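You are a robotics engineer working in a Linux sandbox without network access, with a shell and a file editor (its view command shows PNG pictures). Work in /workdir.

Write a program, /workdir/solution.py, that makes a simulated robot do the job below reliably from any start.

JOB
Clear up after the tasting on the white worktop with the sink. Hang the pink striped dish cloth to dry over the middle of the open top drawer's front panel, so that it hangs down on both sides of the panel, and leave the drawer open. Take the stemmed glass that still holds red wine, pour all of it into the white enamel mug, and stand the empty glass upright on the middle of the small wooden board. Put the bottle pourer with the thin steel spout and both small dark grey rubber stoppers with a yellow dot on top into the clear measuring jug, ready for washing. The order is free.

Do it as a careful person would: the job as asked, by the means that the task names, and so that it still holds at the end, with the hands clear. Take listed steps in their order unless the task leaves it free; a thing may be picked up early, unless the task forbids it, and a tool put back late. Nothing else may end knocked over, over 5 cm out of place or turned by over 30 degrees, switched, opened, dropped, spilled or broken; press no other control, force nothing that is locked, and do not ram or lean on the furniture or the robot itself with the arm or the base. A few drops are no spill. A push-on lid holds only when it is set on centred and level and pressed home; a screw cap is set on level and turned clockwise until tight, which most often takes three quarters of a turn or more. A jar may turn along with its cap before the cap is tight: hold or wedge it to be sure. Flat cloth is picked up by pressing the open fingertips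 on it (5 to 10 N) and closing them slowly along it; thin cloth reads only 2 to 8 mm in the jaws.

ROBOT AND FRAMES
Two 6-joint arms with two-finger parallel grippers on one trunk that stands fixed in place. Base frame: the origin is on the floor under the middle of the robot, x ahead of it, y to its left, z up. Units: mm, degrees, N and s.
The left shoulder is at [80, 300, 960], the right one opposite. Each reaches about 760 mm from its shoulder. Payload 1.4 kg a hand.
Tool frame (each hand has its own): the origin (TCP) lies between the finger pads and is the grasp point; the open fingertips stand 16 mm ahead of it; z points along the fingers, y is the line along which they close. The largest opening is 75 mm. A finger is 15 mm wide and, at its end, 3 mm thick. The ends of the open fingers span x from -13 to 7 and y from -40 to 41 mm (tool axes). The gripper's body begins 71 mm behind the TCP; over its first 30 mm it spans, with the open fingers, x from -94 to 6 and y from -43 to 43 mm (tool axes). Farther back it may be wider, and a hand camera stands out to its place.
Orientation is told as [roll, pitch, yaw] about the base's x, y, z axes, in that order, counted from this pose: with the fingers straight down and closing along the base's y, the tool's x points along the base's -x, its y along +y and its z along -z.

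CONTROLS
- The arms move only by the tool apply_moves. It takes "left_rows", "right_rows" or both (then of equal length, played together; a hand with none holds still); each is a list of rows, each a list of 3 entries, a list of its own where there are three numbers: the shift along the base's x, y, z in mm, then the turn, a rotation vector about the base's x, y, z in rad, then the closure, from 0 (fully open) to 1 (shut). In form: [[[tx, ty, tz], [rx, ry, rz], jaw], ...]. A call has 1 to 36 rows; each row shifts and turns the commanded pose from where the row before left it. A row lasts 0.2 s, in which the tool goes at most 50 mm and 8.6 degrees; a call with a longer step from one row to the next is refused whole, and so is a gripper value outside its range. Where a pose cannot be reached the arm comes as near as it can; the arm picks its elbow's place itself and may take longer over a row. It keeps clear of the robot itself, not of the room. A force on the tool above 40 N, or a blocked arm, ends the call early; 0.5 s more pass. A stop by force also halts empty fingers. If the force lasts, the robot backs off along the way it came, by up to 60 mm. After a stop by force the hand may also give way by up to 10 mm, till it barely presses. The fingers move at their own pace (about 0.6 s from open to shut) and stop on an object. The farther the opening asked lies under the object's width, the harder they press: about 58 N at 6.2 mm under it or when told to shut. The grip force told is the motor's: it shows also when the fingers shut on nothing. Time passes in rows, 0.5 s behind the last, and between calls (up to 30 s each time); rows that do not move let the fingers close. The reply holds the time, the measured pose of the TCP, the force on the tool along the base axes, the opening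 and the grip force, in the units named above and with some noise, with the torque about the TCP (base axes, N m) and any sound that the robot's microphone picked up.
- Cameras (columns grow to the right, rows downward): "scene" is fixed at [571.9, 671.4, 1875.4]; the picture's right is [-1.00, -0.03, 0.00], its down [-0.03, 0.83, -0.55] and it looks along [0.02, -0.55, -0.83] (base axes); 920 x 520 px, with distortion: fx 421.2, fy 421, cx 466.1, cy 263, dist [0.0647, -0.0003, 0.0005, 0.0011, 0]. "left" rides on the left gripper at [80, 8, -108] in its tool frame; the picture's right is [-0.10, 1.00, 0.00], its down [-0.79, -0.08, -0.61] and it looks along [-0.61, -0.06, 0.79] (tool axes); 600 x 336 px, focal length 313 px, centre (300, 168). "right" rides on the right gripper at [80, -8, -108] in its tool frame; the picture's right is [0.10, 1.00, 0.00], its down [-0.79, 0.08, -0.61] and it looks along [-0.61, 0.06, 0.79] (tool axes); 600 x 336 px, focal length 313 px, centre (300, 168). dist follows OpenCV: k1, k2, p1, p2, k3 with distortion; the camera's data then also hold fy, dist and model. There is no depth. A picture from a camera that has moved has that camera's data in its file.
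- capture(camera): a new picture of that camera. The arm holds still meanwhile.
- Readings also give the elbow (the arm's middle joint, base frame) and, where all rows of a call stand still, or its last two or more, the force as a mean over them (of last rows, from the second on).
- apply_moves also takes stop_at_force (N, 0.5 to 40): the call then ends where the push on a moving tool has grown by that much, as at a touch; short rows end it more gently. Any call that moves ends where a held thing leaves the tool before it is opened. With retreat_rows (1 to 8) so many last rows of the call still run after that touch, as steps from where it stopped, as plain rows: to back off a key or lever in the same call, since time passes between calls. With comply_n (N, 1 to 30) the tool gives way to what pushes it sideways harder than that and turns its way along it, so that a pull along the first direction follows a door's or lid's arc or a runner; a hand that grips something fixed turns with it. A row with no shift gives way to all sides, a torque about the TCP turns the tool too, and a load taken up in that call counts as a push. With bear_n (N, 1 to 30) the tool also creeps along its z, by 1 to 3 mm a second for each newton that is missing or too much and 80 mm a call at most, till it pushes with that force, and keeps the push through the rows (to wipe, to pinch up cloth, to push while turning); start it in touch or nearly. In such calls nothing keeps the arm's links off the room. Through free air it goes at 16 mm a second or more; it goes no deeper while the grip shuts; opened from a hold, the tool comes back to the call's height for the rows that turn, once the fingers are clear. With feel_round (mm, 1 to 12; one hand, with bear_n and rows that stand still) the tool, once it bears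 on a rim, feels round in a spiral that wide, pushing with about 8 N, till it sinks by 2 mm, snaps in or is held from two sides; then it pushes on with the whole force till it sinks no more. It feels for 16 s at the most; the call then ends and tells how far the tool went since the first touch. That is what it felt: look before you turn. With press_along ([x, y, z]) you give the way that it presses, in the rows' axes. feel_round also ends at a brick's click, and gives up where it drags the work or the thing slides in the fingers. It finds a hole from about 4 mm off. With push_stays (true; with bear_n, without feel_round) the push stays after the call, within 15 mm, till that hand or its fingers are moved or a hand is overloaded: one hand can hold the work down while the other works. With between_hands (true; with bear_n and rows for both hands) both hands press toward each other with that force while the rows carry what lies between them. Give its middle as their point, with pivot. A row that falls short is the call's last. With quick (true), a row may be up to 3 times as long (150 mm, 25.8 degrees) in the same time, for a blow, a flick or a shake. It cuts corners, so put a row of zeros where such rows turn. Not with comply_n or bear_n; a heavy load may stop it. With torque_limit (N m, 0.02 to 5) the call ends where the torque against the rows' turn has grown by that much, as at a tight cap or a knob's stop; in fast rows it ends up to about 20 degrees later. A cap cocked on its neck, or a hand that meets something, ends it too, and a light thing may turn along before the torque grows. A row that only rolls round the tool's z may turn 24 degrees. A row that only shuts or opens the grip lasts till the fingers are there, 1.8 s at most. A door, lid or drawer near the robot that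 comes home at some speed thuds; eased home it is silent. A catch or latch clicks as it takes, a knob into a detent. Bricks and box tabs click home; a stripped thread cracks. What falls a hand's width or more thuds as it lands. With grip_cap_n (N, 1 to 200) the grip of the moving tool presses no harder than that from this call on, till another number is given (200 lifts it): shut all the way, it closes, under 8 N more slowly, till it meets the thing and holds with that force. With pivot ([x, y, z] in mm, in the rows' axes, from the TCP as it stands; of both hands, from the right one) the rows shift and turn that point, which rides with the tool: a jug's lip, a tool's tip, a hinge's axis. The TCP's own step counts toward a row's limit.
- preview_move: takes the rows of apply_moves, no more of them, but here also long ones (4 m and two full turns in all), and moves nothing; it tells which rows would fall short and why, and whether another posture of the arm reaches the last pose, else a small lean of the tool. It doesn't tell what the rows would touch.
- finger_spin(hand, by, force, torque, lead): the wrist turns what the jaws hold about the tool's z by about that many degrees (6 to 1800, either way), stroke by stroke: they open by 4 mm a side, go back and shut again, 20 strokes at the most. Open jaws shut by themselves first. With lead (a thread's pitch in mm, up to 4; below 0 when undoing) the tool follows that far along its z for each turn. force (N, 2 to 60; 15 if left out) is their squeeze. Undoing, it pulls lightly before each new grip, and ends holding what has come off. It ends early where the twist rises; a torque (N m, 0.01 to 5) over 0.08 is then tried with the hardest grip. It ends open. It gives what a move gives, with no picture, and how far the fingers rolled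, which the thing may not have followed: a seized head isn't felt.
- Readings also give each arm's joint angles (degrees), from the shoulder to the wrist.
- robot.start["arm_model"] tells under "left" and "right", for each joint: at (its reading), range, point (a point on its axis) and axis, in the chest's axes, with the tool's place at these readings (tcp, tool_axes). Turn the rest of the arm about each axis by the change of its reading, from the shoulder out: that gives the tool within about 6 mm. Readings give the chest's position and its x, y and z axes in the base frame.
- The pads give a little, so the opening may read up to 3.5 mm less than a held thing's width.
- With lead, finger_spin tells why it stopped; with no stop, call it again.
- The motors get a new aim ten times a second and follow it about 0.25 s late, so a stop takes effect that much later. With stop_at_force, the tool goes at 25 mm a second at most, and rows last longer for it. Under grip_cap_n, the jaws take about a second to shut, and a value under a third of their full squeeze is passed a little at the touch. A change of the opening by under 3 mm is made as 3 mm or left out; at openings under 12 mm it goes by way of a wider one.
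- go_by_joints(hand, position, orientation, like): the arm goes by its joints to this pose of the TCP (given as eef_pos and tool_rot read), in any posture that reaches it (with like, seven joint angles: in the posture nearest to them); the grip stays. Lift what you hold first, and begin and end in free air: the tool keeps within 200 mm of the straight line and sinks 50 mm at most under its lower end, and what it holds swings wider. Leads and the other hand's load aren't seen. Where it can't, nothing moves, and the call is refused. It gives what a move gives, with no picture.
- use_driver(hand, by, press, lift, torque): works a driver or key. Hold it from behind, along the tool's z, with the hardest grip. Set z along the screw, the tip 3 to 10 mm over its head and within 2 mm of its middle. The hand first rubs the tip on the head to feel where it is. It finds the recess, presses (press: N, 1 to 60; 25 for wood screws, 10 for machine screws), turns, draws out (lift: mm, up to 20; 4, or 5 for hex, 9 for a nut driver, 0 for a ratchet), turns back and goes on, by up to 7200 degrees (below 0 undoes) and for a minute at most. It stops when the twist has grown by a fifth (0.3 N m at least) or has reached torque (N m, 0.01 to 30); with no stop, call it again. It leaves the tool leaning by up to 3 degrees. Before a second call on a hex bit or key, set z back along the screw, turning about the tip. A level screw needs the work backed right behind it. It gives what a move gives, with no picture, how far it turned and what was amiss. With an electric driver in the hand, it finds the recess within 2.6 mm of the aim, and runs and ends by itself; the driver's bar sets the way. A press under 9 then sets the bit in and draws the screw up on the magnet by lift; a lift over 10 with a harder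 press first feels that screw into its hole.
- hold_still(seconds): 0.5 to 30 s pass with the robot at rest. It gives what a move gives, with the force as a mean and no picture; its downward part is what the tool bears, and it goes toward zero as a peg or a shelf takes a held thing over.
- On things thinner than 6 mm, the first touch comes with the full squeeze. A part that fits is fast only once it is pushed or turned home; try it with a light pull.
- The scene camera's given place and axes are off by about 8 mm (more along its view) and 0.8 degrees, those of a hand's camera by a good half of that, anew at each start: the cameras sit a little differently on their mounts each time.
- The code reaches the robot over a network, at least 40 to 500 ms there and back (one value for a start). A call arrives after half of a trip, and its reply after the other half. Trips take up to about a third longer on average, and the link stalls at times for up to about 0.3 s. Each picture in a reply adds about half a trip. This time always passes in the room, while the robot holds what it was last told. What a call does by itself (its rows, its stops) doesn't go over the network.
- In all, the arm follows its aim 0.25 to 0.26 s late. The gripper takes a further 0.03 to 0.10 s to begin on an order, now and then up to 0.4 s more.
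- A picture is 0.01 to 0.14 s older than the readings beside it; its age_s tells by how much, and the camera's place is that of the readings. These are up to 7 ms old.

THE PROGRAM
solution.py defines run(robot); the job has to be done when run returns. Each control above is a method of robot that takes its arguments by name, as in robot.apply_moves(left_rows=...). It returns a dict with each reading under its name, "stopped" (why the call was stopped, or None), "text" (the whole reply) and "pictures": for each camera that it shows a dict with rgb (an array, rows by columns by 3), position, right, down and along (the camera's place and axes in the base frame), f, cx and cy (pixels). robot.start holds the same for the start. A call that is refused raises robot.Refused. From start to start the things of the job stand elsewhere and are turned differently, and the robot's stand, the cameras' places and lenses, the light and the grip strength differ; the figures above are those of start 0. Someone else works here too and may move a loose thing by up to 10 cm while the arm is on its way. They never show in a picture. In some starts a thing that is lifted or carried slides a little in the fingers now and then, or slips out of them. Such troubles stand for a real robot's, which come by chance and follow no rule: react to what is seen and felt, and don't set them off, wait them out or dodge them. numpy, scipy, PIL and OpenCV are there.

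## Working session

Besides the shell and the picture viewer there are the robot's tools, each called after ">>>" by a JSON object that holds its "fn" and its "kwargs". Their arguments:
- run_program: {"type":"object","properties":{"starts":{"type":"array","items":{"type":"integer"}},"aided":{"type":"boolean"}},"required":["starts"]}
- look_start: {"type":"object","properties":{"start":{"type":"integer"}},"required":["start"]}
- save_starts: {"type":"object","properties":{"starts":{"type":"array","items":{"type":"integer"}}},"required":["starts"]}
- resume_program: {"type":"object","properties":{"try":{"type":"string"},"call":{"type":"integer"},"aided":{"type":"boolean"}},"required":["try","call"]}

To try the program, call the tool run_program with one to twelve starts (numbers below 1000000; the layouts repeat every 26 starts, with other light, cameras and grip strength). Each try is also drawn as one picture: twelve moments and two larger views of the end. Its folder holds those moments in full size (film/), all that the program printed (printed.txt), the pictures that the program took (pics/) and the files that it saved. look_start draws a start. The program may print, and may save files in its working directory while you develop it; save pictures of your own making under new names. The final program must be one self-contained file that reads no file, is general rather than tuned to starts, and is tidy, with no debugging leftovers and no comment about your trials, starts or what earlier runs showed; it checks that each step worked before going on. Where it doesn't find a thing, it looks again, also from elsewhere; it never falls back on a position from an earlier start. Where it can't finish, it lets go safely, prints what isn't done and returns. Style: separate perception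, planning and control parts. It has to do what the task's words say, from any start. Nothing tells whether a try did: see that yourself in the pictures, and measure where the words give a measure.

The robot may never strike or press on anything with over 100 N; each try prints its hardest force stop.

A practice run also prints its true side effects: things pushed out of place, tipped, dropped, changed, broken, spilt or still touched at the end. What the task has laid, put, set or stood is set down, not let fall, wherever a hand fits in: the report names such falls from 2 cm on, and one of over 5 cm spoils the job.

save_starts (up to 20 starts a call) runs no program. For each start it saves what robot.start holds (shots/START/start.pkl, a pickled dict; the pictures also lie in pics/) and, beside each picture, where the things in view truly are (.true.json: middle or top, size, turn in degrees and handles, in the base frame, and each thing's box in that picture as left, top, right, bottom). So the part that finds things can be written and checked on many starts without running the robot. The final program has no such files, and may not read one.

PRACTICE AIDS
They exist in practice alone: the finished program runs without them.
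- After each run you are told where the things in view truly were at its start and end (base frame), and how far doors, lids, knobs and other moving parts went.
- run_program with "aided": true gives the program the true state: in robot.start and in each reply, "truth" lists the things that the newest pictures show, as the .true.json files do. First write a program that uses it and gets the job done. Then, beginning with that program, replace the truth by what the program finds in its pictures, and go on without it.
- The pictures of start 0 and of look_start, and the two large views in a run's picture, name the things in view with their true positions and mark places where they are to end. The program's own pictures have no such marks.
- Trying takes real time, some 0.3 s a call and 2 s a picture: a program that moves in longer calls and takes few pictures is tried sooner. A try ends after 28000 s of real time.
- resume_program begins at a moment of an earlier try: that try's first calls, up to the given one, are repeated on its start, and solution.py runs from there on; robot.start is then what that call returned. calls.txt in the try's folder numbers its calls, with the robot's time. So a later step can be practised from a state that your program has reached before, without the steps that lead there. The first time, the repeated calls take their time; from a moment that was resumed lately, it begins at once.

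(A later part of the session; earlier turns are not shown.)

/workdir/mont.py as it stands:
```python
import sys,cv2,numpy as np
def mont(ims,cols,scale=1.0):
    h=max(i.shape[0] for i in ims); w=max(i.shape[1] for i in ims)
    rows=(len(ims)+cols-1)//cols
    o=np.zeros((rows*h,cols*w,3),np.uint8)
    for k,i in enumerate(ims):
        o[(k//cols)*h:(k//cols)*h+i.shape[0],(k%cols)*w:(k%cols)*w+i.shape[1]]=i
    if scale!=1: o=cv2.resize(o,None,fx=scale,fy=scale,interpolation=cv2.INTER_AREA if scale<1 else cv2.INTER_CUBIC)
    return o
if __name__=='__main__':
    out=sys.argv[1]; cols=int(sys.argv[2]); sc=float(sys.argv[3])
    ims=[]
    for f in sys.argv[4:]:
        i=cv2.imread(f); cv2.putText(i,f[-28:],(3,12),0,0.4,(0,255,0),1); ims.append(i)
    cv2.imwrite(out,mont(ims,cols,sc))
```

```bash
cd /workdir && cat src/c_find.py
```

```text
# ======================================================================================
# Perception: finding the things
# ======================================================================================

JUG_LEANS = [(x, y, 0) for x in (-1.2, 0, 1.2) for y in (-2.4, -1.2, 0, 1.2)]


def colour_masks(rgb):
    """Where a picture shows each colour of interest, judged against the white of the worktop."""
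    smooth = cv2.GaussianBlur(rgb, (0, 0), 0.7).astype(np.float32)
    bright = smooth.max(2)
    pale = (bright - smooth.min(2) < 0.25 * bright) & (bright > 70)
    white = np.percentile(smooth[pale], 80, axis=0) if pale.sum() > 2000 else np.array([210, 200, 190])
    hue, saturation, value = cv2.split(cv2.cvtColor(smooth / np.float32(white), cv2.COLOR_RGB2HSV))
    red = (hue > 335) | (hue < 16)
    return {
        "dark": (value < 0.45) & (saturation * value < 0.08),
        "black": value < 0.22,
        "light": value > 0.42,
        "line": cv2.morphologyEx(cv2.dilate(-value, np.ones((5, 5))), cv2.MORPH_TOPHAT, np.ones((11, 11))) > 0.3,
        "wine": (value < 0.36) & (saturation > 0.35) & red,
        "white": (value > 0.55) & (saturation < 0.16),
        "yellow": (hue > 28) & (hue < 64) & (saturation > 0.5) & (value > 0.35),
        "wood": (hue > 17) & (hue < 42) & (saturation > 0.33) & (value > 0.42),
        "pink": ((hue > 315) | (hue < 2)) & (saturation > 0.12) & (saturation < 0.6) & (value > 0.42),
    }


def edge_fields(rgb):
    """Edge directions as doubled angles, with faint and strong edges weighted nearly alike."""
    levels = cv2.GaussianBlur(np.log(rgb.astype(np.float32) + 25.0), (0, 0), 0.8)
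    gx, gy = cv2.Scharr(levels, cv2.CV_32F, 1, 0), cv2.Scharr(levels, cv2.CV_32F, 0, 1)
    energy = (gx * gx + gy * gy).sum(2)
    field = np.dstack([(gy * gy - gx * gx).sum(2), -2 * (gx * gy).sum(2)])
    floor = 3.0 * np.median(energy) + 1e-4
    sharp = field / (energy + floor)[..., None]
    crisp = field / (cv2.dilate(energy, np.ones((5, 5))) + floor)[..., None]
    field = 0.4 * sharp + 0.6 * crisp
    surround = cv2.GaussianBlur(field, (0, 0), 7.0)
    return {"sharp": cv2.GaussianBlur(field, (0, 0), 0.9) - 0.7 * surround,
            "broad": 1.6 * (cv2.GaussianBlur(field, (0, 0), 2.6) - 0.7 * surround)}


def sample(image, pixels):
    """Values of a float image at pixels of shape (rows, columns, 2)."""
    return cv2.remap(image, pixels.astype(np.float32), None, cv2.INTER_LINEAR)


def evidence(shape, view, rotation, places, field):
    """For each place: summed edge agreement, edge points in sight, and the same per colour."""
    points, directions = shape.outline((view.pose.position - places) @ rotation)
    points = points @ rotation.T + places[:, None]
    pixels = view.project(points)
    dx, dy = np.moveaxis(view.project(points + directions @ rotation.T) - pixels, -1, 0)
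    found = sample(view.edges[field], pixels)
    agreement = (found[..., 0] * (dx * dx - dy * dy) + found[..., 1] * 2 * dx * dy) / (dx * dx + dy * dy + 1e-9)
    seen = view.shows(pixels)
    parts = [((agreement * seen).mean(1), seen.mean(1))]
    for colour, spots in shape.patches():
        pixels = view.project(spots @ rotation.T + places[:, None])
        seen = view.shows(pixels)
        parts.append(((sample(view.colours[colour], pixels) * seen).mean(1), seen.mean(1)))
    return np.array(parts)


def match(shape, views, rotation, places, field="sharp"):
    """How well the shape at each place agrees with the pictures, from 0 to about 1."""
    total = sum(evidence(shape, view, rotation, places, field) for view in views)
    means = total[:, 0] / np.maximum(total[:, 1] + 0.04 * len(views), 0.6)
    return means[0] * np.prod(np.minimum(0.3 + means[1:], 1.0), axis=0)


def grid(*axes):
    return np.stack(np.meshgrid(*axes, indexing="ij"), -1).reshape(-1, len(axes))


def refine(thing, views, reach=8.0, turns=((0, 0, 0),)):
    """The best match within reach of the thing's place, trying these turns about its middle too."""
    best = Thing(thing.shape, thing.pose, -1.0)
    for span in (reach, reach / 3):
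        steps, middle = np.linspace(-span, span, 9), best.middle
        for rotation in (turn(swing) @ thing.pose.rotation for swing in turns):
            foot = on_level(middle - rotation[:, 2] * thing.shape.height / 2, thing.foot[2])
            places = foot + grid(steps, steps, [0.0])
            scores = match(thing.shape, views, rotation, places)
            if scores.max() > best.match:
                best = Thing(thing.shape, Pose(places[scores.argmax()], rotation), scores.max())
    return best


def sight(view, thing, reach=8.0):
    """The thing, shifted across the line of sight to where one picture shows it."""
    line = unit(thing.middle - view.pose.position)
    sideways = unit(np.cross(line, view.pose.rotation[:, 1]))
    steps = np.linspace(-reach, reach, 29)
    places = thing.foot + grid(steps, steps) @ [sideways, np.cross(line, sideways)]
    scores = match(thing.shape, [view], thing.pose.rotation, places)
    return Thing(thing.shape, Pose(places[scores.argmax()], thing.pose.rotation), scores.max())


def sight_in_hand(view, held, tool):
    """A held thing in the tool's frame, slid and tilted between the fingers as a picture shows it."""
    slides = grid(np.arange(-8.0, 25.0), [0.0], np.arange(-6.0, 7.0, 1.5))
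    best = Thing(held.shape, held.pose, 0.0)
    for tilt in range(-16, 17, 2):
        tilted = Pose(np.zeros(3), turn([0, tilt, 0])) @ held.pose
        pose = tool @ tilted
        scores = match(held.shape, [view], pose.rotation, pose.position + slides @ tool.rotation.T)
        scores *= np.exp(-(tilt / 25.0) ** 2 - (slides[:, 2] / 12.0) ** 2)
        if scores.max() > best.match:
            best = Thing(held.shape, tilted.shifted(slides[scores.argmax()]), scores.max())
    return best


def is_in_place(thing, view):
    """Whether a picture shows the thing where it was found, and nothing more like it nearby."""
    here = refine(thing, [view])
    steps = np.arange(-120.0, 121.0, 3.0)
    shifts = grid(steps, steps, [0.0])
    around = thing.foot + shifts[np.linalg.norm(shifts, axis=1) > 14.0]
    return here.is_seen and here.match > match(thing.shape, [view], thing.pose.rotation, around).max()


def share_in_sight(view, thing):
    return evidence(thing.shape, view, thing.pose.rotation, thing.foot[None], "sharp")[0, 1, 0]


def sight_things(views, things):
    """Where each picture shows each thing that it has well in sight, as sightings for fit_arm."""
    pairs = [(view, thing, sight(view, thing)) for view, thing in product(views, things)
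             if share_in_sight(view, thing) > 0.7]
    return [(view, thing, thing.middle, view.project(seen.middle))
            for view, thing, seen in pairs if seen.match > 0.18]


def candidates(shape, views, places, rotations=(np.eye(3),), count=4, apart=20.0):
    """The best few matches among these places and rotations, refined, the best first."""
    scores = np.array([match(shape, views, rotation, places, "broad") for rotation in rotations])
    found = []
    for _ in range(count):
        which, where = np.unravel_index(scores.argmax(), scores.shape)
        found.append(refine(Thing(shape, Pose(places[where], rotations[which])), views))
        scores[:, np.linalg.norm(places - places[where], axis=1) < apart] = -np.inf
    return sorted(found, key=lambda thing: -thing.match)


def colour_share(views, colour, points):
    """For each point, the share of the pictures with it in sight that show the colour there."""
    hits, sights = 0.0, 0.0
    for view in views:
        pixels = view.project(points)
        seen = view.shows(pixels)
        hits = hits + seen * sample(view.colours[colour], pixels)
        sights = sights + seen
    return hits / np.maximum(sights, 1.0)


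def worktop_places(front_x, step, centre=None, reach=130.0):
    """Places on the part of the worktop that the left arm serves, or round a centre."""
    places = grid(np.arange(front_x, front_x + 330.0, step), np.arange(-170.0, 640.0, step), [WORKTOP_Z])
    return places if centre is None else places[np.linalg.norm(places[:, :2] - centre[:2], axis=1) < reach]


def with_colour(shape, views, places):
    """Those places where the pictures show the shape's last colour mark, or the likeliest."""
    if not shape.patches():
        return places
    colour, spots = shape.patches()[-1]
    shares = colour_share(views, colour, places[:, None] + spots).mean(1)
    return places[shares >= 0.25 * shares.max()]


def find_round(shape, views, front_x, taken=(), centre=None):
    """The best match for a round thing that stands on the worktop, clear of the things taken."""
    places = with_colour(shape, views, worktop_places(front_x, 3.0 if shape.radius < 20 else 5.0, centre))
    for other in taken:
        places = places[np.linalg.norm(places[:, :2] - other.foot[:2], axis=1) > 0.8 * (shape.radius + other.shape.radius)]
    if len(places) == 0:
        return Thing(shape, Pose(np.zeros(3), np.eye(3)), 0.0)
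    found = candidates(shape, views, places[:30000])[0]
    return refine(found, views, 5.0, JUG_LEANS) if shape is JUG else found


def find_board(views, front_x):
    places = worktop_places(front_x, 6.0)
    wood = colour_share(views, "wood", places[:, None] + BOARD.height * UP)[:, 0] > 0.6
    if not wood.any():
        return Thing(BOARD, Pose(places[0], np.eye(3)), 0.0)
    near = places[np.linalg.norm(places - np.median(places[wood], axis=0), axis=1) < 30.0]
    board = candidates(BOARD, views, near, [turn(yaw * UP) for yaw in range(0, 180, 5)], count=1)[0]
    return refine(board, views, turns=[yaw * UP for yaw in (-3, -2, -1, 0, 1, 2, 3)])


def find_worktop_edge(views):
    places = grid(np.arange(520.0, 680.0, 1.0), [0.0], [WORKTOP_Z])
    return float(places[match(WORKTOP_EDGE, views, np.eye(3), places).argmax(), 0])


def find_panel(views, front_x):
    """The open drawer's front panel; its foot is the middle of its top edge."""
    places = grid(np.arange(front_x - 220.0, front_x - 30.0, 4.0), np.arange(-420.0, 0.0, 4.0), [PANEL_TOP_Z])
    return candidates(PANEL, views, places)[0]


def find_things(views, front_x, shapes):
    """Those of the shapes that the pictures show on the worktop."""
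    things = []
    for shape in shapes:
        if shape is BOARD:
            thing = find_board(views, front_x)
        else:
            thing = find_round(shape, views, front_x, [t for t in things if t.shape is not BOARD])
        if thing.is_seen:
            things.append(thing)
    return things


class Cloth:
    """The part of the cloth that lies on the worktop, as the points that it covers."""

    STEP = 4.0

    def __init__(self, views, front_x):
        xs, ys = np.arange(front_x - 22.0, front_x + 440.0, self.STEP), np.arange(-560.0, 160.0, self.STEP)
        self.grid = grid(xs, ys, [WORKTOP_Z + 1.0]).reshape(len(xs), len(ys), 3)
        count, labels, sizes, _ = cv2.connectedComponentsWithStats(self._cover(views, front_x))
        self.mask = labels == (1 + sizes[1:, cv2.CC_STAT_AREA].argmax() if count > 1 else -1)
        self.points = self.grid[self.mask]
        self.share = len(self.points) * self.STEP ** 2 / CLOTH_LENGTH ** 2

    def _cover(self, views, front_x):
        pink = (colour_share(views, "pink", self.grid) > 0.5) & (self.grid[..., 0] > front_x)
        pink = cv2.medianBlur(pink.astype(np.uint8), 3)
        return cv2.morphologyEx(pink, cv2.MORPH_CLOSE, np.ones((9, 9)))

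    def is_still_there(self, view):
        """Whether a near picture shows it where it was found."""
        near = view.shows(view.project(self.grid)) & (np.linalg.norm(self.grid - view.pose.position, axis=2) < 330)
        core = cv2.erode(self.mask.astype(np.uint8), np.ones((7, 7))) > 0
        around = cv2.dilate(self.mask.astype(np.uint8), np.ones((7, 7))) > 0
        pink = colour_share([view], "pink", self.grid) > 0.5
        return pink[near & core].sum() > 0.5 * (near & core).sum() and pink[near & ~around].sum() < 0.06 * pink[near].sum()

    def front_edge(self):
        """The middle of its edge toward the robot, the heading into it from there, and its length that way."""
        centre, size, angle = cv2.minAreaRect(self.points[:, :2].astype(np.float32))
        quarters = round(angle / 90.0)
        yaw, length = angle - 90.0 * quarters, size[quarters % 2]
        return on_level(centre, WORKTOP_Z) - heading(yaw) * length / 2, yaw, length


def hanging_cloth(view, panel):
    """How far the cloth hangs down the panel's front, and how far its middle is from the panel's."""
    drops, sides = np.arange(6.0, 260.0, 4.0), np.arange(-300.0, 300.0, 4.0)
    points = panel + grid(-drops, sides, [0.0])[:, ::-1].reshape(len(drops), len(sides), 3)
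    points[..., 0] -= np.minimum(12.0 + 0.55 * drops, 55.0)[:, None]
    pink = colour_share([view], "pink", points) > 0.5
    rows, columns = np.nonzero(pink & (pink.sum(1) > 10)[:, None])
    if len(rows) < 100:
        return 0.0, 0.0
    return float(drops[rows.max()]), float(np.mean(np.percentile(sides[columns], (2, 98))))


def colour_in(views, colour, thing, heights, radius):
    """The share of a disc round a thing's axis, at these heights, that shows the colour."""
    steps = np.linspace(-radius, radius, 9)
    points = grid(steps, steps, heights)
    points = thing.pose.to_world(points[np.hypot(points[:, 0], points[:, 1]) <= radius])
    return float(colour_share(views, colour, points[None]).mean())
```

```bash
cd /workdir && cat src/d_plan.py src/e_ctrl.py
```

```text
# ======================================================================================
# Planning
# ======================================================================================

REACH_MARGIN = 6.0
EASY_ELBOW = 32.0
TRANSIT_CLEARANCE = 30.0
AMPLE_CLEARANCE = 15.0
LEAST_CLEARANCE = 3.0


def eased_path(waypoints, speed, swing):
    """Poses, one a row, along the waypoints, with a gentle start and stop."""
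    legs = []
    for start, end in zip(waypoints, waypoints[1:]):
        shift, swing_vector = start.step_to(end)
        legs.append(max(np.linalg.norm(shift) / speed, np.linalg.norm(swing_vector) / swing, 1e-6))
    marks = np.r_[0.0, np.cumsum(legs)]
    rows = int(np.ceil(marks[-1])) + 2
    pace = np.minimum(np.minimum(np.arange(1, rows + 1), np.arange(rows, 0, -1)), 3)
    poses = []
    for along in marks[-1] * np.cumsum(pace) / pace.sum():
        leg = min(np.searchsorted(marks, along, side="right"), len(legs)) - 1
        poses.append(waypoints[leg].toward(waypoints[leg + 1], (along - marks[leg]) / legs[leg]))
    return poses


def joint_path(arm, poses, near=None, margin=0.0):
    """Joint angles for each pose, or None if one is out of reach."""
    path = []
    for pose in poses:
        near = arm.joints_for(pose, near, margin)
        if near is None:
            return None
        path.append(near)
    return path


def within_reach(arm, position, yaw, pitch, highest=100.0):
    """The pose at this place with the fingers raised no more than the reach demands, or None."""
    for raised in np.arange(pitch, highest + 1.0, 4.0):
        pose = Pose(position, tool_rotation(yaw, raised))
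        joints = arm.joints_for(pose, margin=REACH_MARGIN)
        if joints is not None and (joints[arm.ELBOW] >= EASY_ELBOW or raised + 4.0 > highest):
            return pose
    return None


def hull_points(corners, spacing):
    """Points spread over the surface of a convex body."""
    points = []
    for triangle in corners[ConvexHull(corners).simplices]:
        steps = int(np.linalg.norm(triangle - np.roll(triangle, 1, 0), axis=1).max() / spacing) + 1
        shares = np.array([(i, j, steps - i - j) for i in range(steps + 1) for j in range(steps + 1 - i)])
        points.append(shares @ triangle / steps)
    points = np.vstack(points)
    return points[np.unique(np.round(points / spacing), axis=0, return_index=True)[1]]


def hand_points(opening, held=None):
    """Surface points of the gripper, its camera, the wrist and a held thing, in the tool frame."""
    wrist = np.array([[-44, 0, z] + 34 * heading(yaw) for z in (-86, -250) for yaw in range(0, 360, 45)])
    camera = box_corners((76, 104), (-20, 20), (-134, -106))
    stalk = box_corners((-10, 76), (-12, 12), (-134, -112))
    parts = [hull_points(part, 5.0) for part in gripper_parts(opening)]
    parts += [hull_points(part, 10.0) for part in (wrist, camera, stalk)]
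    return np.vstack(parts + ([held.pose.to_world(held.shape.surface())] if held else []))


class Room:
    """What the hands have to keep clear of: the furniture and the things on the worktop."""

    FURNITURE_ALLOWANCE = 7.0

    def __init__(self, front_x, panel, things):
        self.front_x, self.panel, self.things = front_x, panel, list(things)

    def without(self, *things):
        return Room(self.front_x, self.panel, [t for t in self.things if t not in things])

    def gaps(self, poses, points):
        """For each pose, the least gap between the room and the tool's points."""
        world = np.array([pose.to_world(points) for pose in poses])
        x, y, z = np.moveaxis(world, -1, 0)
        gaps = np.maximum(self.front_x - x, z - WORKTOP_Z)
        if self.panel is not None:
            beside = np.abs(y - self.panel[1]) - PANEL_WIDTH / 2
            gaps = np.minimum(gaps, np.max([self.panel[0] - 50.0 - x, beside, z - PANEL_TOP_Z], axis=0))
        gaps += self.FURNITURE_ALLOWANCE
        for thing in self.things:
            near = np.linalg.norm(world - thing.middle, axis=-1) < thing.shape.extent + thing.shape.MARGIN
            allowance = self.FURNITURE_ALLOWANCE if thing.shape is BOARD else 0.0
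            gaps[near] = np.minimum(gaps[near], thing.shape.distance(thing.pose.to_local(world[near])) + allowance)
        return np.minimum(gaps.min(1), TRANSIT_CLEARANCE)

    def clearance(self, poses, points):
        return float(min(self.gaps(poses, points).min(), AMPLE_CLEARANCE))


def best_plan(arm, options, what):
    """Of (merit, clearance, poses), the poses that are best in merit, clearance and ease of reach."""
    best, best_score = None, -np.inf
    for merit, clearance, poses in sorted(options, key=lambda option: -option[0] - option[1]):
        if merit + clearance <= best_score:
            break
        path = joint_path(arm, poses, margin=REACH_MARGIN) if clearance >= LEAST_CLEARANCE else None
        if path:
            strain = max(0.0, EASY_ELBOW - min(joints[arm.ELBOW] for joints in path)) / 3.0
            if merit + clearance - strain > best_score:
                best, best_score = poses, merit + clearance - strain
    if best is None:
        raise StepFailed(f"no free way within reach {what}")
    return best


def plan_transit(arm, room, start, goal, points, level=False):
    """Waypoints from start to goal, over or round the things; with level the tilt is kept."""
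    def via(pose, z, back):
        yaw = arm.bearing_of(pose.position)
        moved = Pose(on_level(pose.position - back * heading(yaw), z), pose.rotation)
        if level or arm.joints_for(moved, margin=REACH_MARGIN) is not None:
            return moved
        return within_reach(arm, moved.position, yaw, np.degrees(np.arccos(-pose.rotation[2, 2])))

    def detours():
        yield [goal]
        heights = start.position[2], goal.position[2]
        for lift, back in sorted(product((0, 40, 80, 130, 190), (0, 50, 100, 160)), key=sum):
            yield [via(start, max(heights) + lift, back), via(goal, max(heights) + lift, back), goal]
            if back:
                yield [via(start, heights[0], back), via(start, max(heights) + lift, back),
                       via(goal, max(heights) + lift, back), via(goal, heights[1], back), goal]

    end_gaps = room.gaps([start, goal], points) - 1.5
    best, least_lack = None, np.inf
    for waypoints in detours():
        if None in waypoints:
            continue
        poses = eased_path([start] + waypoints, 12.0, 5.0)
        away = np.array([[np.linalg.norm(pose.position - end.position) for end in (start, goal)] for pose in poses])
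        gaps = room.gaps(poses, points)
        lack = (np.minimum((end_gaps + 0.2 * away).min(1), TRANSIT_CLEARANCE) - gaps).max()
        if (lack < least_lack and gaps.min() >= min(LEAST_CLEARANCE, *end_gaps)
                and joint_path(arm, eased_path([start] + waypoints, 30.0, 8.0))):
            best, least_lack = waypoints, lack
            if lack <= 0.0:
                break
    if best is None:
        raise StepFailed(f"no free way for the {arm.side} hand to {np.round(goal.position)}")
    return best


def plan_pick(arm, room, point, opening):
    """Poses before, at and after the grip on a small thing."""
    points, options = hand_points(opening), []
    for swing, pitch, lean in product((0, -15, 15, -30, 30), (34, 40, 46, 52, 58), (0, -12, 12)):
        yaw = arm.bearing_of(point) + swing
        grip = Pose(point, turn(lean * heading(yaw)) @ tool_rotation(yaw, pitch))
        poses = [grip.shifted(-45.0 * grip.rotation[:, 2]), grip, grip.shifted(25.0 * UP - 15.0 * heading(yaw))]
        merit = -abs(swing) / 15.0 - abs(pitch - 40) / 10.0 - abs(lean) / 4.0
        options.append((merit, room.clearance(poses, points), poses))
    return best_plan(arm, options, "to pick it up")


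def plan_look_at_jug(arm, jug):
    """A pose just short of the jug from which the hand's camera shows nearly all of it."""
    yaw = arm.bearing_of(jug.top)
    pose = within_reach(arm, jug.top - 115.0 * heading(yaw) + 25.0 * UP, yaw, 24.0)
    if pose is None:
        raise StepFailed("the jug is out of reach")
    return pose


def plan_release_in_jug(arm, room, jug, held, width, opening):
    """Poses over the jug and as deep in its mouth as the hand safely fits."""
    points, options = np.vstack([hand_points(width, held), hand_points(opening)]), []
    yaw = arm.bearing_of(jug.top)
    for pitch, ahead in product((44, 48, 52, 58, 66, 74), (0, 6, 12)):
        mouth = Pose(jug.top + ahead * heading(yaw), tool_rotation(yaw, pitch))
        over = within_reach(arm, mouth.position + 55.0 * UP, yaw, pitch)
        depths = np.arange(-18.0, 37.0, 6.0)
        gaps = np.minimum.accumulate(room.gaps([mouth.shifted(-depth * UP) for depth in depths], points))
        options += [(depth / 4.0, min(gap, AMPLE_CLEARANCE), [over, mouth.shifted(-depth * UP)])
                    for depth, gap in zip(depths, gaps[1:]) if over is not None and gap > 8.0]
    return best_plan(arm, options, "into the jug")


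GLASS_GRIP_HEIGHT = 98.0


def plan_glass_grip(arm, room, glass, board):
    """Poses before, at and after the grip on the bowl, such that the glass can go on the board."""
    points, options = hand_points(FULL_OPENING), []
    for swing, pitch in product((0, -12, 12, -24, 24), (80, 83, 86, 89)):
        yaw = arm.bearing_of(glass.foot) + swing
        grip = Pose(glass.foot + GLASS_GRIP_HEIGHT * UP + 2.0 * heading(yaw), tool_rotation(yaw, pitch))
        poses = [grip.shifted(-75.0 * heading(yaw)), grip, grip.shifted(40.0 * UP)]
        on_board = Pose(board.top + GLASS_GRIP_HEIGHT * UP, tool_rotation(arm.bearing_of(board.top), pitch))
        reaches_board = arm.joints_for(on_board.shifted(20.0 * UP), margin=REACH_MARGIN) is not None
        merit = -abs(swing) / 12.0 - abs(pitch - 83) / 3.0 + 6.0 * reaches_board
        options.append((merit, room.without(glass).clearance(poses, points), poses))
    return best_plan(arm, options, "to the glass")


def plan_pour(arm, room, held, width, mug):
    """Poses that roll the glass over, its lip above the mug's middle and as low as is safe."""
    points, plans = hand_points(width, held), []
    upright = np.degrees(np.arctan2(-held.pose.rotation[0, 2], -held.pose.rotation[2, 2]))

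    def pouring(yaw, pitch, roll, nearer, height):
        rotation = tool_rotation(yaw, upright + min(1.0, abs(roll) / 50.0) * (pitch - upright), roll)
        glass = held.carried_by(Pose(np.zeros(3), rotation))
        axis = glass.pose.rotation[:, 2]
        lip = glass.top + GLASS.profile[-1, 1] * unit(axis * axis[2] - UP)
        target = mug.top + height * UP - 8.0 * unit(axis * [1, 1, 0]) - nearer * heading(yaw)
        return Pose(target - lip, rotation)

    for side, (pitch, nearer) in product((-1, 1), ((92, 6), (97, 8), (100, 14), (104, 20))):
        yaw = arm.bearing_of(mug.top) + 4.0 * side
        poses, excess = [], 0.0
        for roll, lowest in ((30, 110), (45, 80), (60, 55), (70, 45), (80, 38), (90, 32),
                             (100, 28), (106, 26), (111, 26), (115, 26), (119, 26), (123, 26)):
            choices = (pouring(yaw, pitch, side * roll, nearer, lowest + extra) for extra in range(0, 61, 4))
            pose = next((pose for pose in choices if room.clearance([pose], points) >= 12.0), None)
            joints = None if pose is None else arm.joints_for(pose, margin=0.5)
            if joints is None or joints[arm.ELBOW] < arm.limits[arm.ELBOW, 0] + REACH_MARGIN:
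                break
            poses.append(pose)
            excess = max(excess, pose.position[2] - pouring(yaw, pitch, side * roll, nearer, lowest).position[2])
        if len(poses) >= 8:
            plans.append((2.0 * min(len(poses), 11) - nearer / 4.0 - excess / 8.0 - side, poses))
    if not plans:
        raise StepFailed("the mug is out of reach for pouring")
    return max(plans, key=lambda plan: plan[0])[1]


def plan_set_down(arm, room, held, width, board):
    """Poses over the board's middle, with the glass standing on it, and drawn back from it."""
    shut, opened, options = hand_points(width), hand_points(FULL_OPENING), []
    upright = held.pose.inverse()
    for swing, nearer in product((0, -10, 10, -20, 20), (0, 4, 8, 12, 18)):
        yaw = arm.bearing_of(board.top) + swing
        facing = turn((yaw - bearing(upright.rotation[:, 2])) * UP)
        down = Pose(board.top - nearer * heading(yaw), facing) @ upright
        poses = [down.shifted(25.0 * UP - 3.0 * heading(yaw)), down, down.shifted(4.0 * UP - 75.0 * heading(yaw))]
        clearance = min(room.clearance(poses[:2], shut), room.clearance(poses[1:], opened))
        options.append((-abs(swing) / 10.0 - nearer, clearance, poses))
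    return best_plan(arm, options, "to the board")


def plan_hang(arm, cloth, front_x, panel):
    """The pose that pinches the cloth's front edge, and those that draw it half way over the panel."""
    edge, yaw, length = cloth.front_edge()
    inset = max(22.0, (front_x + 24.0 - edge[0]) / heading(yaw)[0])
    place = edge + inset * heading(yaw)
    pinch = within_reach(arm, place + 17.0 * UP, np.clip(yaw, -25.0, 25.0), 32.0, 56.0)
    if pinch is None:
        raise StepFailed("the cloth is out of reach")
    trailing = max(length - inset, CLOTH_LENGTH - length + inset)
    pull = np.clip(trailing - 145.0, 70.0, 128.0)
    rim = panel - [PANEL_THICKNESS / 2, 0, 0]
    way = [(on_level([front_x - 10.0, (place[1] + panel[1]) / 2], WORKTOP_Z + 45.0), 36.0),
           (rim + [-30.0, 0.0, 75.0], 36.0)]
    way += [(rim + pull * np.array([-np.cos(angle), 0.0, np.sin(angle)]) + [-8.0, 0.0, 12.0], pitch)
            for angle, pitch in zip(np.radians([20.0, -10.0, -44.0]), (36.0, 40.0, 45.0))]
    return pinch, [within_reach(arm, place, 0.0, pitch) for place, pitch in way]


# ======================================================================================
# Control
# ======================================================================================

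class Hand:
    """Moves one arm in the room's frame and takes pictures with its camera.

    The joints are soft, so each is led beyond its goal: by its friction in the way it turns,
    by what the load bends it, and by a trim that takes up the rest.
    """

    MAX_ROWS = 36
    SAG_LOAD = 0.3
    FRICTION = np.array([0.2, 0.7, 0.4, 0.35, 0.25, 0.3])
    GIVE = np.array([0.7, 0.7, 0.7, 4.0, 5.0, 5.0])

    def __init__(self, robot, side):
        self.robot, self.side = robot, side
        self.arm = ArmModel(robot.start, side)
        self.opening, self.load, self.held = FULL_OPENING, 0.0, None
        self._take_in(robot.start)
        self.forget_aim()

    @property
    def pose(self):
        """Where the tool truly is."""
        return self.arm.tool_at(self.joints)

    @property
    def goal(self):
        """Where the tool was last sent."""
        return self.arm.tool_at(self.goal_joints)

    def forget_aim(self):
        """Start afresh from where the tool stands, as the robot does after a stop."""
        self.aim, self.goal_joints = self.reading, self.joints.copy()
        self.way, self.trim = np.zeros(6), np.zeros(6)

    def _take_in(self, reply):
        self.reading = read_pose(reply, self.side)
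        near = np.array(reply[self.side + "_joint angles"])[ArmModel.JOINTS]
        self.joints = self.arm.joints_of(self.reading, near)
        self.width = reply[self.side + "_width"]
        self.force = np.array(reply.get(self.side + "_mean force", reply[self.side + "_force"]))

    def _aim(self):
        """The pose to ask for, as the robot reads it, so that the joints come to their goal."""
        bend = self.GIVE * self.arm.torques(self.goal_joints, self.load + self.SAG_LOAD)
        joints = self.goal_joints + self.FRICTION * self.way - bend + self.trim
        return self.arm.reading_at(np.clip(joints, *self.arm.limits.T))

    def _play(self, aims, **options):
        """Send the arm through poses as it reads them; returns why it stopped early, if it did."""
        rows = []
        for aim in aims:
            shift, swing = self.aim.step_to(aim)
            parts = int(np.ceil(max(np.linalg.norm(shift) / 48.0, np.linalg.norm(swing) / 8.4, 1e-9)))
            row = [(shift / parts).tolist(), np.radians(swing / parts).tolist(),
                   1.0 - self.opening / FULL_OPENING]
            rows += [row] * parts
            self.aim = aim
        for first in range(0, len(rows), self.MAX_ROWS):
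            reply = self.robot.apply_moves(**{self.side + "_rows": rows[first:first + self.MAX_ROWS]},
                                           **options)
            self._take_in(reply)
            stopped = reply["stopped"] or next((key for key in reply if "out of reach" in key), None)
            if stopped:
                self.forget_aim()
                return stopped
        return None

    def follow(self, waypoints, speed=30.0, swing=6.0, load=None, **options):
        """Go through the waypoints, easing in and out; speed and swing are per row."""
        path = joint_path(self.arm, eased_path([self.goal] + list(waypoints), speed, swing),
                          self.goal_joints)
        if path is None:
            raise StepFailed(f"the {self.side} arm cannot reach {np.round(waypoints[-1].position)}")
        aims = []
        for joints in path:
            motion = joints - self.goal_joints
            self.trim *= np.exp(-np.abs(motion).max() / 60.0)
            if load is not None:
                self.load += np.clip(load - self.load, -0.6, 0.6)
            self.way, self.goal_joints = np.clip(self.way + motion / 0.2, -1.0, 1.0), joints
            aims.append(self._aim())
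        return self._play(aims + aims[-1:], **options)

    def settle(self, tolerance, tries=6):
        """Lead the joints, gently, by what they still lag until the tool is at its goal."""
        for _ in range(tries):
            shift, swing = self.pose.step_to(self.goal)
            if np.linalg.norm(shift) < tolerance and np.linalg.norm(swing) < tolerance / 2:
                return
            lag = self.goal_joints - self.joints
            way = np.clip(self.way + 2.0 * lag / self.FRICTION, -1.0, 1.0)
            beyond_friction = lag - self.FRICTION * (way - self.way) / 2.0
            self.way, self.trim = way, np.clip(self.trim + 0.8 * beyond_friction, -4.0, 4.0)
            aim = self._aim()
            if self._play([self.aim.toward(aim, share) for share in (0.25, 0.55, 0.8, 1.0, 1.0)]):
                return

    def _check_hold(self):
        if self.held is not None and self.width < 3.0:
            name, self.held, self.load = self.held.shape.name, None, 0.0
            raise StepFailed(f"the {name} slipped out of the fingers")

    def move(self, *waypoints, tolerance=None, **options):
        """Follow waypoints through free air, and settle at the last if a tolerance is given."""
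        stopped = self.follow(waypoints, **options)
        self._check_hold()
        if stopped:
            raise StepFailed(f"the {self.side} hand was stopped: {stopped}")
        if tolerance:
            self.settle(tolerance)

    def travel(self, goal, room, level=False, **options):
        """Go to a pose by a way that keeps the hand and what it holds clear of the room."""
        points = hand_points(max(self.width, self.opening), self.held)
        self.move(*plan_transit(self.arm, room, self.goal, goal, points, level), **options)

    def press(self, force):
        """Bear down with about this force (N) where the tool stands."""
        loads = np.linspace(self.load, -force, 2 + int(abs(self.load + force) / 0.8))
        aims = []
        for self.load in loads[1:]:
            aims.append(self._aim())
        self._play(aims + aims[-1:] * 2)

    def set_opening(self, opening, rows=1, **options):
        """Open or shut the fingers in so many steps; returns the width they come to."""
        still = [[0.0, 0.0, 0.0], [0.0, 0.0, 0.0]]
        steps = np.linspace(self.opening, opening, rows + 1)[1:]
        commands = [still + [float(1.0 - step / FULL_OPENING)] for step in list(steps) + [opening] * 2]
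        self.opening = opening
        self._take_in(self.robot.apply_moves(**{self.side + "_rows": commands}, **options))
        return self.width

    def let_go(self, opening, rows=1):
        self.held, self.load = None, 0.0
        if opening != self.opening:
            self.set_opening(opening, rows)

    def wait(self, seconds):
        self._take_in(self.robot.hold_still(seconds=seconds))

    def look(self, other=None):
        """A picture of this hand's camera, with this gripper and the other hand's masked out."""
        picture = self.robot.capture(camera=self.side)["pictures"][self.side]
        self.joints = self.arm.joints_of_picture(picture, self.joints)
        view = View(picture, self.arm.camera_at(self.joints))
        view.joints = self.joints.copy()
        for hand in filter(None, (self, other)):
            for part in gripper_parts(hand.width):
                view.hide(hand.pose.to_world(part), 3)
        return view
```

```bash
cd /workdir && cat src/f_job.py src/dev_log.py x5.py ds.py
```

```text
# ======================================================================================
# The job
# ======================================================================================

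def look_poses(*places):
    return [Pose(place[:3], tool_rotation(*place[3:])) for place in places]


LEFT_LOOKS = look_poses((400, 300, 1090, 0, 28), (440, 440, 1070, 8, 36), (470, 350, 1030, 22, 34),
                        (490, 280, 990, 0, 40), (480, 200, 1060, -8, 40), (450, 80, 1050, -14, 38),
                        (470, 230, 1010, -10, 66))
LEFT_SECOND_LOOKS = look_poses((450, 130, 1080, 15, 40), (450, 370, 1090, -18, 40), (440, 520, 1060, -5, 40),
                               (430, 420, 1080, 28, 38))
RIGHT_LOOKS = look_poses((360, -260, 1000, 0, 12), (350, -200, 1090, 8, 26), (490, -220, 1040, 8, 34),
                         (420, -80, 1080, 30, 34), (500, -150, 1060, 42, 42))
RIGHT_SECOND_LOOKS = look_poses((440, -330, 1070, 0, 34), (370, -150, 1010, -8, 14), (450, -120, 1070, -5, 36))
SHORT_LOOKS = LEFT_LOOKS[1:5]
WATCHING_LOOKS = look_poses((490, -160, 1060, 42, 42), (420, -90, 1080, 30, 34), (540, -240, 1050, 50, 44))
RESTING_POSES = {"left": LEFT_LOOKS[0], "right": Pose((380, -300, 1080), tool_rotation(0, 26))}
SMALL_PARTS = (STOPPER, STOPPER, POURER)
PART_OPENING, RELEASE_OPENING = 52.0, 41.0
GLASS_WEIGHT = 1.3
ATTEMPTS = 4


class Job:
    """Runs the steps, keeps track of where the things are, and checks what each step did."""

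    def __init__(self, robot):
        self.robot = robot
        self.left, self.right = Hand(robot, "left"), Hand(robot, "right")
        self.room = None
        self.poured, self.parts_in_jug, self.way_back = False, 0, None

    # ---- looking round ----

    def look_from(self, hand, poses):
        views = []
        for pose in poses:
            if views or self.room is None:
                hand.move(pose, speed=40.0, swing=8.0)
            else:
                hand.travel(pose, self.room)
            views.append(hand.look())
        return views

    def get_bearings(self):
        """Calibrate both arms on the room and the things, and find the furniture."""
        for hand in (self.left, self.right):
            hand.move(Pose(hand.pose.position + [-12.0, 0.0, 115.0], tool_rotation(0, 12)))
        left_views = self.look_from(self.left, LEFT_LOOKS)
        self.left.move(LEFT_LOOKS[0])
        right_views = self.look_from(self.right, RIGHT_LOOKS)
        landmarks = None
        for hand, views, slack in ((self.left, left_views, 10.0), (self.right, right_views, 1.5)):
            fingertips = calibrate_arm(hand.arm, views)
            if landmarks is None:
                landmarks = find_things(views, find_worktop_edge(views), (GLASS, MUG, BOARD) + SMALL_PARTS)
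            fit_arm(hand.arm, views, fingertips, 0.4, sight_things(views, landmarks), slack)
            landmarks = [refine(thing, views) for thing in landmarks] if hand is self.left else landmarks
        front_x = find_worktop_edge(left_views)
        self.room = Room(front_x, None, landmarks + find_things(left_views, front_x, (JUG,)))
        panel = find_panel(right_views, front_x)
        if not panel.is_seen:
            panel = find_panel(right_views + self.look_from(self.right, RIGHT_SECOND_LOOKS), front_x)
        self.room.panel = panel.foot if panel.is_seen else None

    def survey(self, poses):
        """Find the things on the worktop anew, looking from further places if one is missing."""
        shapes = [JUG, MUG, BOARD] + [GLASS] * (not self.poured) + list(SMALL_PARTS)
        kept = [thing for thing in self.room.things if thing.shape is EMPTY_GLASS]
        views = []
        for looks in (poses, LEFT_SECOND_LOOKS):
            views += self.look_from(self.left, looks)
            self.room.things = kept + find_things(views, self.room.front_x, shapes)
            if len(self.room.things) - len(kept) >= len(shapes) - self.parts_in_jug - (self.left.held is not None):
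                break
        return views

    def thing(self, *shapes):
        """The thing of one of these shapes; of several, the one farthest to the right."""
        found = [thing for thing in self.room.things if thing.shape in shapes]
        if not found:
            raise StepFailed(f"the {shapes[0].name} was not found")
        return min(found, key=lambda thing: thing.foot[1])

    def update(self, old, new):
        self.room.things = [thing for thing in self.room.things + [new] if thing not in (old, None)]

    def confirm(self, thing):
        """The shift from where a thing was found to where the left hand sees it from close by."""
        seen = sight(self.left.look(), thing)
        shift = seen.foot - thing.foot
        if not seen.is_seen or np.linalg.norm(shift) > 7.5:
            raise StepFailed(f"the {thing.shape.name} is no longer where it was found")
        return shift

    def stayed(self, thing):
        """Whether the right hand's camera shows a thing in its place; if not, it is found anew."""
        views = [self.right.look(self.left)]
        if is_in_place(thing, views[0]):
            return True
        for pose in WATCHING_LOOKS[::-1]:
            self.right.move(pose)
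            views.append(self.right.look(self.left))
        found = find_things(views, self.room.front_x, [thing.shape])
        if not found:
            raise StepFailed(f"the {thing.shape.name} is no longer in sight")
        if ground_distance(found[0].foot, thing.foot) < 10.0:
            return True
        self.update(thing, found[0])
        return False

    # ---- the cloth ----

    def cloth_hangs(self):
        drop, aside = hanging_cloth(self.look_from(self.right, RIGHT_LOOKS[:1])[0], self.room.panel)
        return 90.0 < drop < 215.0 and abs(aside) < 50.0

    def hang_cloth(self):
        hand, room = self.right, self.room
        if room.panel is None:
            raise StepFailed("the drawer was not found")
        views = self.look_from(hand, RIGHT_LOOKS[3:0:-1])
        cloth = Cloth(views, room.front_x)
        if cloth.share < 0.6:
            cloth = Cloth(views + self.look_from(hand, RIGHT_SECOND_LOOKS), room.front_x)
        if cloth.share < 0.05:
            raise StepFailed("the cloth was not found on the worktop")
        pinch, way = plan_hang(hand.arm, cloth, room.front_x, room.panel)
        hand.opening = 45.0
        hand.travel(pinch.shifted([-15.0, 0.0, 45.0]), room)
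        if not cloth.is_still_there(hand.look()):
            raise StepFailed("the cloth is no longer where it was found")
        hand.move(pinch.shifted(18.0 * UP), speed=10.0, tolerance=3.5)
        hand.move(pinch.shifted(-3.0 * UP), speed=5.0)
        hand.press(6.5)
        width = hand.set_opening(0.0, rows=12)
        hand.press(0.0)
        hand.move(pinch.shifted([-8.0, 0.0, 22.0]), speed=8.0, load=0.4)
        if min(width, hand.width) < 0.8:
            raise StepFailed("the fingers shut on nothing")
        hand.move(*way, speed=10.0)
        hand.let_go(60.0, rows=3)
        hand.move(hand.goal.shifted([-18.0, 0.0, 35.0]), RIGHT_LOOKS[0], speed=15.0)
        hand.opening = FULL_OPENING
        if not self.cloth_hangs():
            raise StepFailed("the cloth does not hang over the middle of the panel")

    # ---- gripping ----

    def take(self, thing, poses, opening, widths, force, weight):
        """Pick a thing up with the left hand, by poses before, at and after the grip."""
        hand, (before, grip, lifted) = self.left, poses
        hand.opening = opening
        hand.travel(before, self.room, tolerance=3.5)
        shift = self.confirm(thing)
        if thing.shape.height > 100.0:
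            hand.move(before.toward(grip, 0.45).shifted(shift), speed=10.0, tolerance=3.0)
            shift = self.confirm(thing)
        before, grip, lifted = (pose.shifted(shift) for pose in poses)
        hand.move(grip, speed=8.0, tolerance=3.5)
        if not widths[0] < hand.set_opening(0.0, grip_cap_n=force) < widths[1]:
            hand.set_opening(opening)
            hand.move(before, speed=8.0)
            raise StepFailed(f"the fingers did not close on the {thing.shape.name}")
        hand.held = Thing(thing.shape, thing.pose.shifted(shift)).seen_from(hand.pose)
        self.way_back = lifted, grip, before
        self.update(thing, None)
        hand.move(lifted, speed=8.0, load=weight)

    def put_down(self, over, down, back):
        """Stand what the left hand holds on its place, let go and draw back."""
        hand = self.left
        hand.move(over, speed=10.0)
        hand.move(down.shifted(-2.0 * UP), speed=4.0)
        hand.press(0.6)
        thing = hand.held.carried_by(down)
        self.update(None, thing)
        hand.let_go(FULL_OPENING if thing.shape.radius > 20.0 else PART_OPENING, rows=4)
        hand.move(back, speed=10.0)
        return thing

    # ---- the glass ----

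    def examine_glass(self):
        """See how the glass sits in the fingers, and whether it holds wine."""
        hand = self.left
        view = hand.look()
        seen = sight_in_hand(view, Thing(EMPTY_GLASS, hand.held.pose), hand.pose)
        if seen.is_seen:
            hand.held = seen
        self.poured = colour_in([view], "black", hand.held.carried_by(hand.pose), (70.0, 74.0, 78.0), 10.0) < 0.08

    def pour(self):
        hand = self.left
        for _ in range(ATTEMPTS):
            mug, held = self.thing(MUG), hand.held
            poses = plan_pour(hand.arm, self.room, held, hand.width, mug)
            hand.travel(poses[0], self.room, level=True, speed=12.0, swing=4.0, tolerance=4.0)
            self.examine_glass()
            if self.stayed(mug) and np.linalg.norm(hand.held.top - held.top) < 6.0:
                break
        hand.move(*poses[1:3], speed=8.0, swing=3.0, tolerance=4.0)
        for pose in poses[3:]:
            hand.move(pose, speed=8.0, swing=2.0, load=max(GLASS_WEIGHT, hand.load - 0.15))
            hand.wait(0.8)
        hand.wait(3.0)
        hand.move(*poses[-2::-1], speed=12.0, swing=4.0)

    def set_glass_on_board(self):
        hand = self.left
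        for _ in range(ATTEMPTS):
            board, held = self.thing(BOARD), hand.held
            poses = plan_set_down(hand.arm, self.room, held, hand.width, board)
            hand.travel(poses[0], self.room, level=True, speed=15.0, swing=4.0, tolerance=3.0)
            self.examine_glass()
            if not self.poured:
                raise StepFailed("there is still wine in the glass")
            if self.stayed(board) and np.linalg.norm(hand.held.foot - held.foot) < 5.0:
                break
        glass = self.put_down(*poses)
        seen = sight(hand.look(), glass, 16.0)
        if not seen.is_seen or ground_distance(seen.foot, board.foot) > 22.0:
            raise StepFailed("the glass does not stand on the middle of the board")

    def empty_glass(self):
        hand = self.left
        self.right.travel(WATCHING_LOOKS[0], self.room)
        if hand.held is None:
            glass = self.thing(GLASS, EMPTY_GLASS)
            poses = plan_glass_grip(hand.arm, self.room, glass, self.thing(BOARD))
            self.take(glass, poses, FULL_OPENING, (54.0, 68.0), 30.0, GLASS_WEIGHT + 0.7 * (not self.poured))
            self.examine_glass()
        if not self.poured:
            self.pour()
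        self.set_glass_on_board()

    # ---- the small parts ----

    def drop_in_jug(self):
        hand, jug = self.left, self.thing(JUG)
        hand.travel(plan_look_at_jug(hand.arm, jug), self.room, speed=20.0)
        if not is_in_place(jug, hand.look()):
            raise StepFailed("the jug is no longer where it was found")
        over, inside = plan_release_in_jug(hand.arm, self.room, jug, hand.held, hand.width, RELEASE_OPENING)
        hand.travel(over, self.room, speed=20.0, tolerance=4.0)
        hand.move(over.toward(inside, 0.6), speed=8.0, tolerance=4.0)
        hand.move(inside, speed=5.0)
        hand.let_go(RELEASE_OPENING, rows=2)
        hand.wait(0.5)
        hand.move(over, speed=8.0, tolerance=6.0)
        self.parts_in_jug += 1

    def collect_parts(self):
        hand = self.left
        for _ in range(2 * len(SMALL_PARTS)):
            if hand.held is None:
                hand.opening = FULL_OPENING
                self.survey(SHORT_LOOKS)
                outside = [thing for thing in self.room.things if thing.shape in SMALL_PARTS]
                self.parts_in_jug = min(self.parts_in_jug, len(SMALL_PARTS) - len(outside))
                if self.parts_in_jug == len(SMALL_PARTS):
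                    return
                part = self.thing(*SMALL_PARTS)
                self.thing(JUG)
                poses = plan_pick(hand.arm, self.room.without(part), part.pose.to_world((25.0 if part.shape is STOPPER else 29.0) * UP), PART_OPENING)
                self.take(part, poses, PART_OPENING, (15.0, 38.0), 25.0, 0.2)
            self.drop_in_jug()
        raise StepFailed("the parts do not stay in the jug")

    # ---- the whole ----

    def recover(self, hand):
        """After a step went wrong: free an empty hand and see where the things are now."""
        if hand.held is None:
            hand.let_go(max(hand.opening, PART_OPENING))
        if hand is self.left and (hand.held is None or hand.held.shape in SMALL_PARTS):
            self.survey(LEFT_LOOKS[:6])

    def attempt(self, step, hand):
        """Do a step, beginning it again where it goes wrong; returns whether it is done."""
        for count in range(ATTEMPTS):
            try:
                if count:
                    self.recover(hand)
                step()
                return True
            except (StepFailed, self.robot.Refused) as trouble:
                print(f"Trouble: {trouble}.")
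        return False

    def withdraw(self, hand):
        """Put back whatever the hand still holds, and take it clear of the worktop."""
        if hand.held is not None:
            hand.travel(self.way_back[0], self.room, level=True, speed=12.0, swing=4.0)
            self.put_down(*self.way_back)
        hand.let_go(max(hand.opening, RELEASE_OPENING))
        hand.travel(RESTING_POSES[hand.side], self.room)

    def run(self):
        """Do the job; returns what is not done."""
        self.get_bearings()
        undone = []
        for step, hand, what in (
                (self.hang_cloth, self.right, "hanging the cloth over the drawer's panel"),
                (self.empty_glass, self.left, "emptying the glass and standing it on the board"),
                (self.collect_parts, self.left, "putting the pourer and the stoppers into the jug")):
            if not self.attempt(step, hand):
                undone.append(what)
                self.attempt(lambda: self.withdraw(hand), hand)
        for hand in (self.left, self.right):
            self.attempt(lambda: self.withdraw(hand), hand)
        return undone


def run(robot):
    undone = Job(robot).run()
    print("Not done: " + "; ".join(undone) + "." if undone else "The job is done.")


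import pickle, time as _time, traceback
np.set_printoptions(precision=1, suppress=True, linewidth=170)
class Logged:
    def __init__(s, robot):
        s.r = robot; s.start = robot.start; s.Refused = robot.Refused; s.log = [('start', {}, robot.start)]
        s.truth = list(robot.start.get('truth') or [])
    def __getattr__(s, name):
        f = getattr(s.r, name)
        def call(**k):
            r = f(**k); s.log.append((name, k, r))
            if r.get('truth'): s.truth = r['truth']
            if r.get('stopped'): print('  [stopped]', len(s.log) - 1, r['stopped'])
            for line in r['text'].split('\n'):
                if any(w in line.lower() for w in ('sound', 'heard', 'microphone', 'short')): print('  [note]', len(s.log) - 1, line[:200])
            return r
        return call
    def save(s):
        pickle.dump(s.log, open('log.pkl', 'wb'))
def true_things(robot, name):
    return [t for t in robot.truth if t['name'] == name]
real_run = run
def run(robot):
    robot = Logged(robot)
    try: experiment(robot)
    except Exception: traceback.print_exc()
    finally: robot.save()
def dbg(h, tag=''):
    print(tag, 'err', h.pose.position - h.goal.position, 'lagq', h.joints - h.goal_joints, 'trim', h.trim, 'w', h.width, 'F', h.force)
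BOARDS = [[717.0, 27.0], [649.0, 60.0], [713.0, 52.0], [705.0, 46.0], [675.0, 41.0], [653.0, 54.0], [691.0, -4.0], [704.0, 34.0], [682.0, 42.0], [641.0, 44.0], [691.0, 33.0], [663.0, -12.0], [689.0, 46.0], [654.0, 53.0], [665.0, 40.0], [669.0, 27.0], [716.0, 46.0], [694.0, 58.0], [643.0, 51.0], [696.0, 40.0], [728.0, 38.0], [663.0, -25.0], [658.0, 42.0], [636.0, 53.0], [688.0, 25.0], [697.0, 21.0]]
def layout(robot):
    b = [t['centre'][:2] for t in robot.start['truth'] if 'lid' in t['name']][0]
    return int(np.linalg.norm(np.array(BOARDS) - b, axis=1).argmin())
def spy(owner, name, show):
    f = getattr(owner, name) if not isinstance(owner, dict) else owner[name]
    def g(*a, **k):
        r = f(*a, **k); s = show(r, *a)
        if s: print(' #%d' % (len(ROBOT.log) - 1), name, s, file=DETAIL, flush=True)
        return r
    if isinstance(owner, dict): owner[name] = g
    else: setattr(owner, name, g)
def th(t): return f'{t.shape.name}{t.foot.round()}{t.match:.2f}'
def setup(robot):
    global ROBOT, DETAIL; ROBOT = robot; DETAIL = open('detail.txt', 'w'); G = globals()
    def bearings(r, J):
        robot.log[0][2]['cal'] = (J.left.arm.error, J.right.arm.error)
        spy(G, 'sight', lambda r, v, t, *a: f'{t.shape.name} {r.foot - t.foot} {r.match:.2f}')
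        return f'{J.room.front_x} {J.room.panel} ' + ' '.join(map(th, J.room.things))
    spy(Job, 'get_bearings', bearings)
    spy(G, 'hanging_cloth', lambda r, *a: r)
    spy(G, 'is_in_place', lambda r, t, v: f'{t.shape.name} {r}')
    spy(G, 'sight_in_hand', lambda r, v, h, t: f'{r.match:.2f} {r.middle - h.middle} {turn_vector(r.pose.rotation @ h.pose.rotation.T)[1]:.0f}')
    spy(Hand, 'set_opening', lambda r, h, *a: f'{r} err {h.pose.position - h.goal.position}')
    spy(Hand, 'move', lambda r, h, *a: np.linalg.norm(h.pose.position - h.goal.position) > 7 and f'err {h.pose.position - h.goal.position} at {h.goal.position.round()} e{h.joints[2]:.0f}')
    spy(Job, 'survey', lambda r, J, *a: ' '.join(map(th, J.room.things)))
def experiment(robot):
    setup(robot); real_run(robot)
import pickle,glob,sys,time,numpy as np,cv2
from lib import *
from mont import mont
np.set_printoptions(precision=1,suppress=True,linewidth=190)
def replay(run,side,upto=None):
    L=pickle.load(open(run+'/log.pkl','rb')); A=ArmModel(L[0][2],side); V=[]; last=L[0][2]
    for i,(n,k,r) in enumerate(L[:upto]):
        if side+'_width' in r: last=r
        if n=='capture' and k['camera']==side:
            p=r['pictures'][side]; q=A.joints_of_picture(p,np.array(last[side+'_joint angles'])[A.JOINTS])
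            v=View(p,A.camera_at(q)); v.joints=q; v.call=i; v.width=last[side+'_width']; v.truth=r.get('truth')
            for part in gripper_parts(v.width): v.hide(A.tool_at(q).to_world(part),3)
            V.append(v)
    return L,A,V
def truth(L):
    T={}
    for t in L[0][2]['truth']: T.setdefault(t['name'],[]).append(np.array(t['centre'],float))
    return dict(glass=T['used tasting glass'][0],mug=T['enamel mug'][0]-[16,0,0],board=T['wooden box lid'][0],stoppers=sorted(T['vacuum stopper'],key=lambda c:c[1]),pourer=T['bottle pourer'][0],jug=T['measuring jug'][0]-[0,15,0],cloth=T['dish cloth'][0],drawer=T['top drawer'][0])
RUNS=sorted(glob.glob('runs/010_*'))
def stage1(run,side):
    import os
    L,A,V=replay(run,side); f=f'{run}/cal_{side}.pkl'
    if os.path.exists(f):
        A.error,tips=pickle.load(open(f,'rb'))
        for v in V: v.pose=A.camera_at(v.joints)
    else:
        tips=calibrate_arm(A,V); pickle.dump((A.error,tips),open(f,'wb'))
    return L,A,V,tips
def draw(v,things,z=2):
    im=cv2.resize(v.rgb[...,::-1],None,fx=z,fy=z,interpolation=cv2.INTER_CUBIC)
    for t in things:
        P,D=t.shape.outline(t.pose.to_local(v.pose.position)[None])
        for u in v.project(t.pose.to_world(P[0])): cv2.circle(im,tuple(np.round((u+.5)*z-.5).astype(int)),1,(0,255,0),-1)
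    return np.ascontiguousarray(im[::-1,::-1])
def stage2(run,side):
    L,A,V=replay(run,side); A.error=pickle.load(open(run+'/cal2.pkl','rb'))[side=='right']
    for v in V: v.pose=A.camera_at(v.joints)
    return L,A,V
def live(run,side):
    L,A,V=replay(run,side); A.error=L[0][2]['cal'][side=='right']
    for v in V: v.pose=A.camera_at(v.joints); v.tool=A.tool_at(v.joints)
    return L,A,V
```

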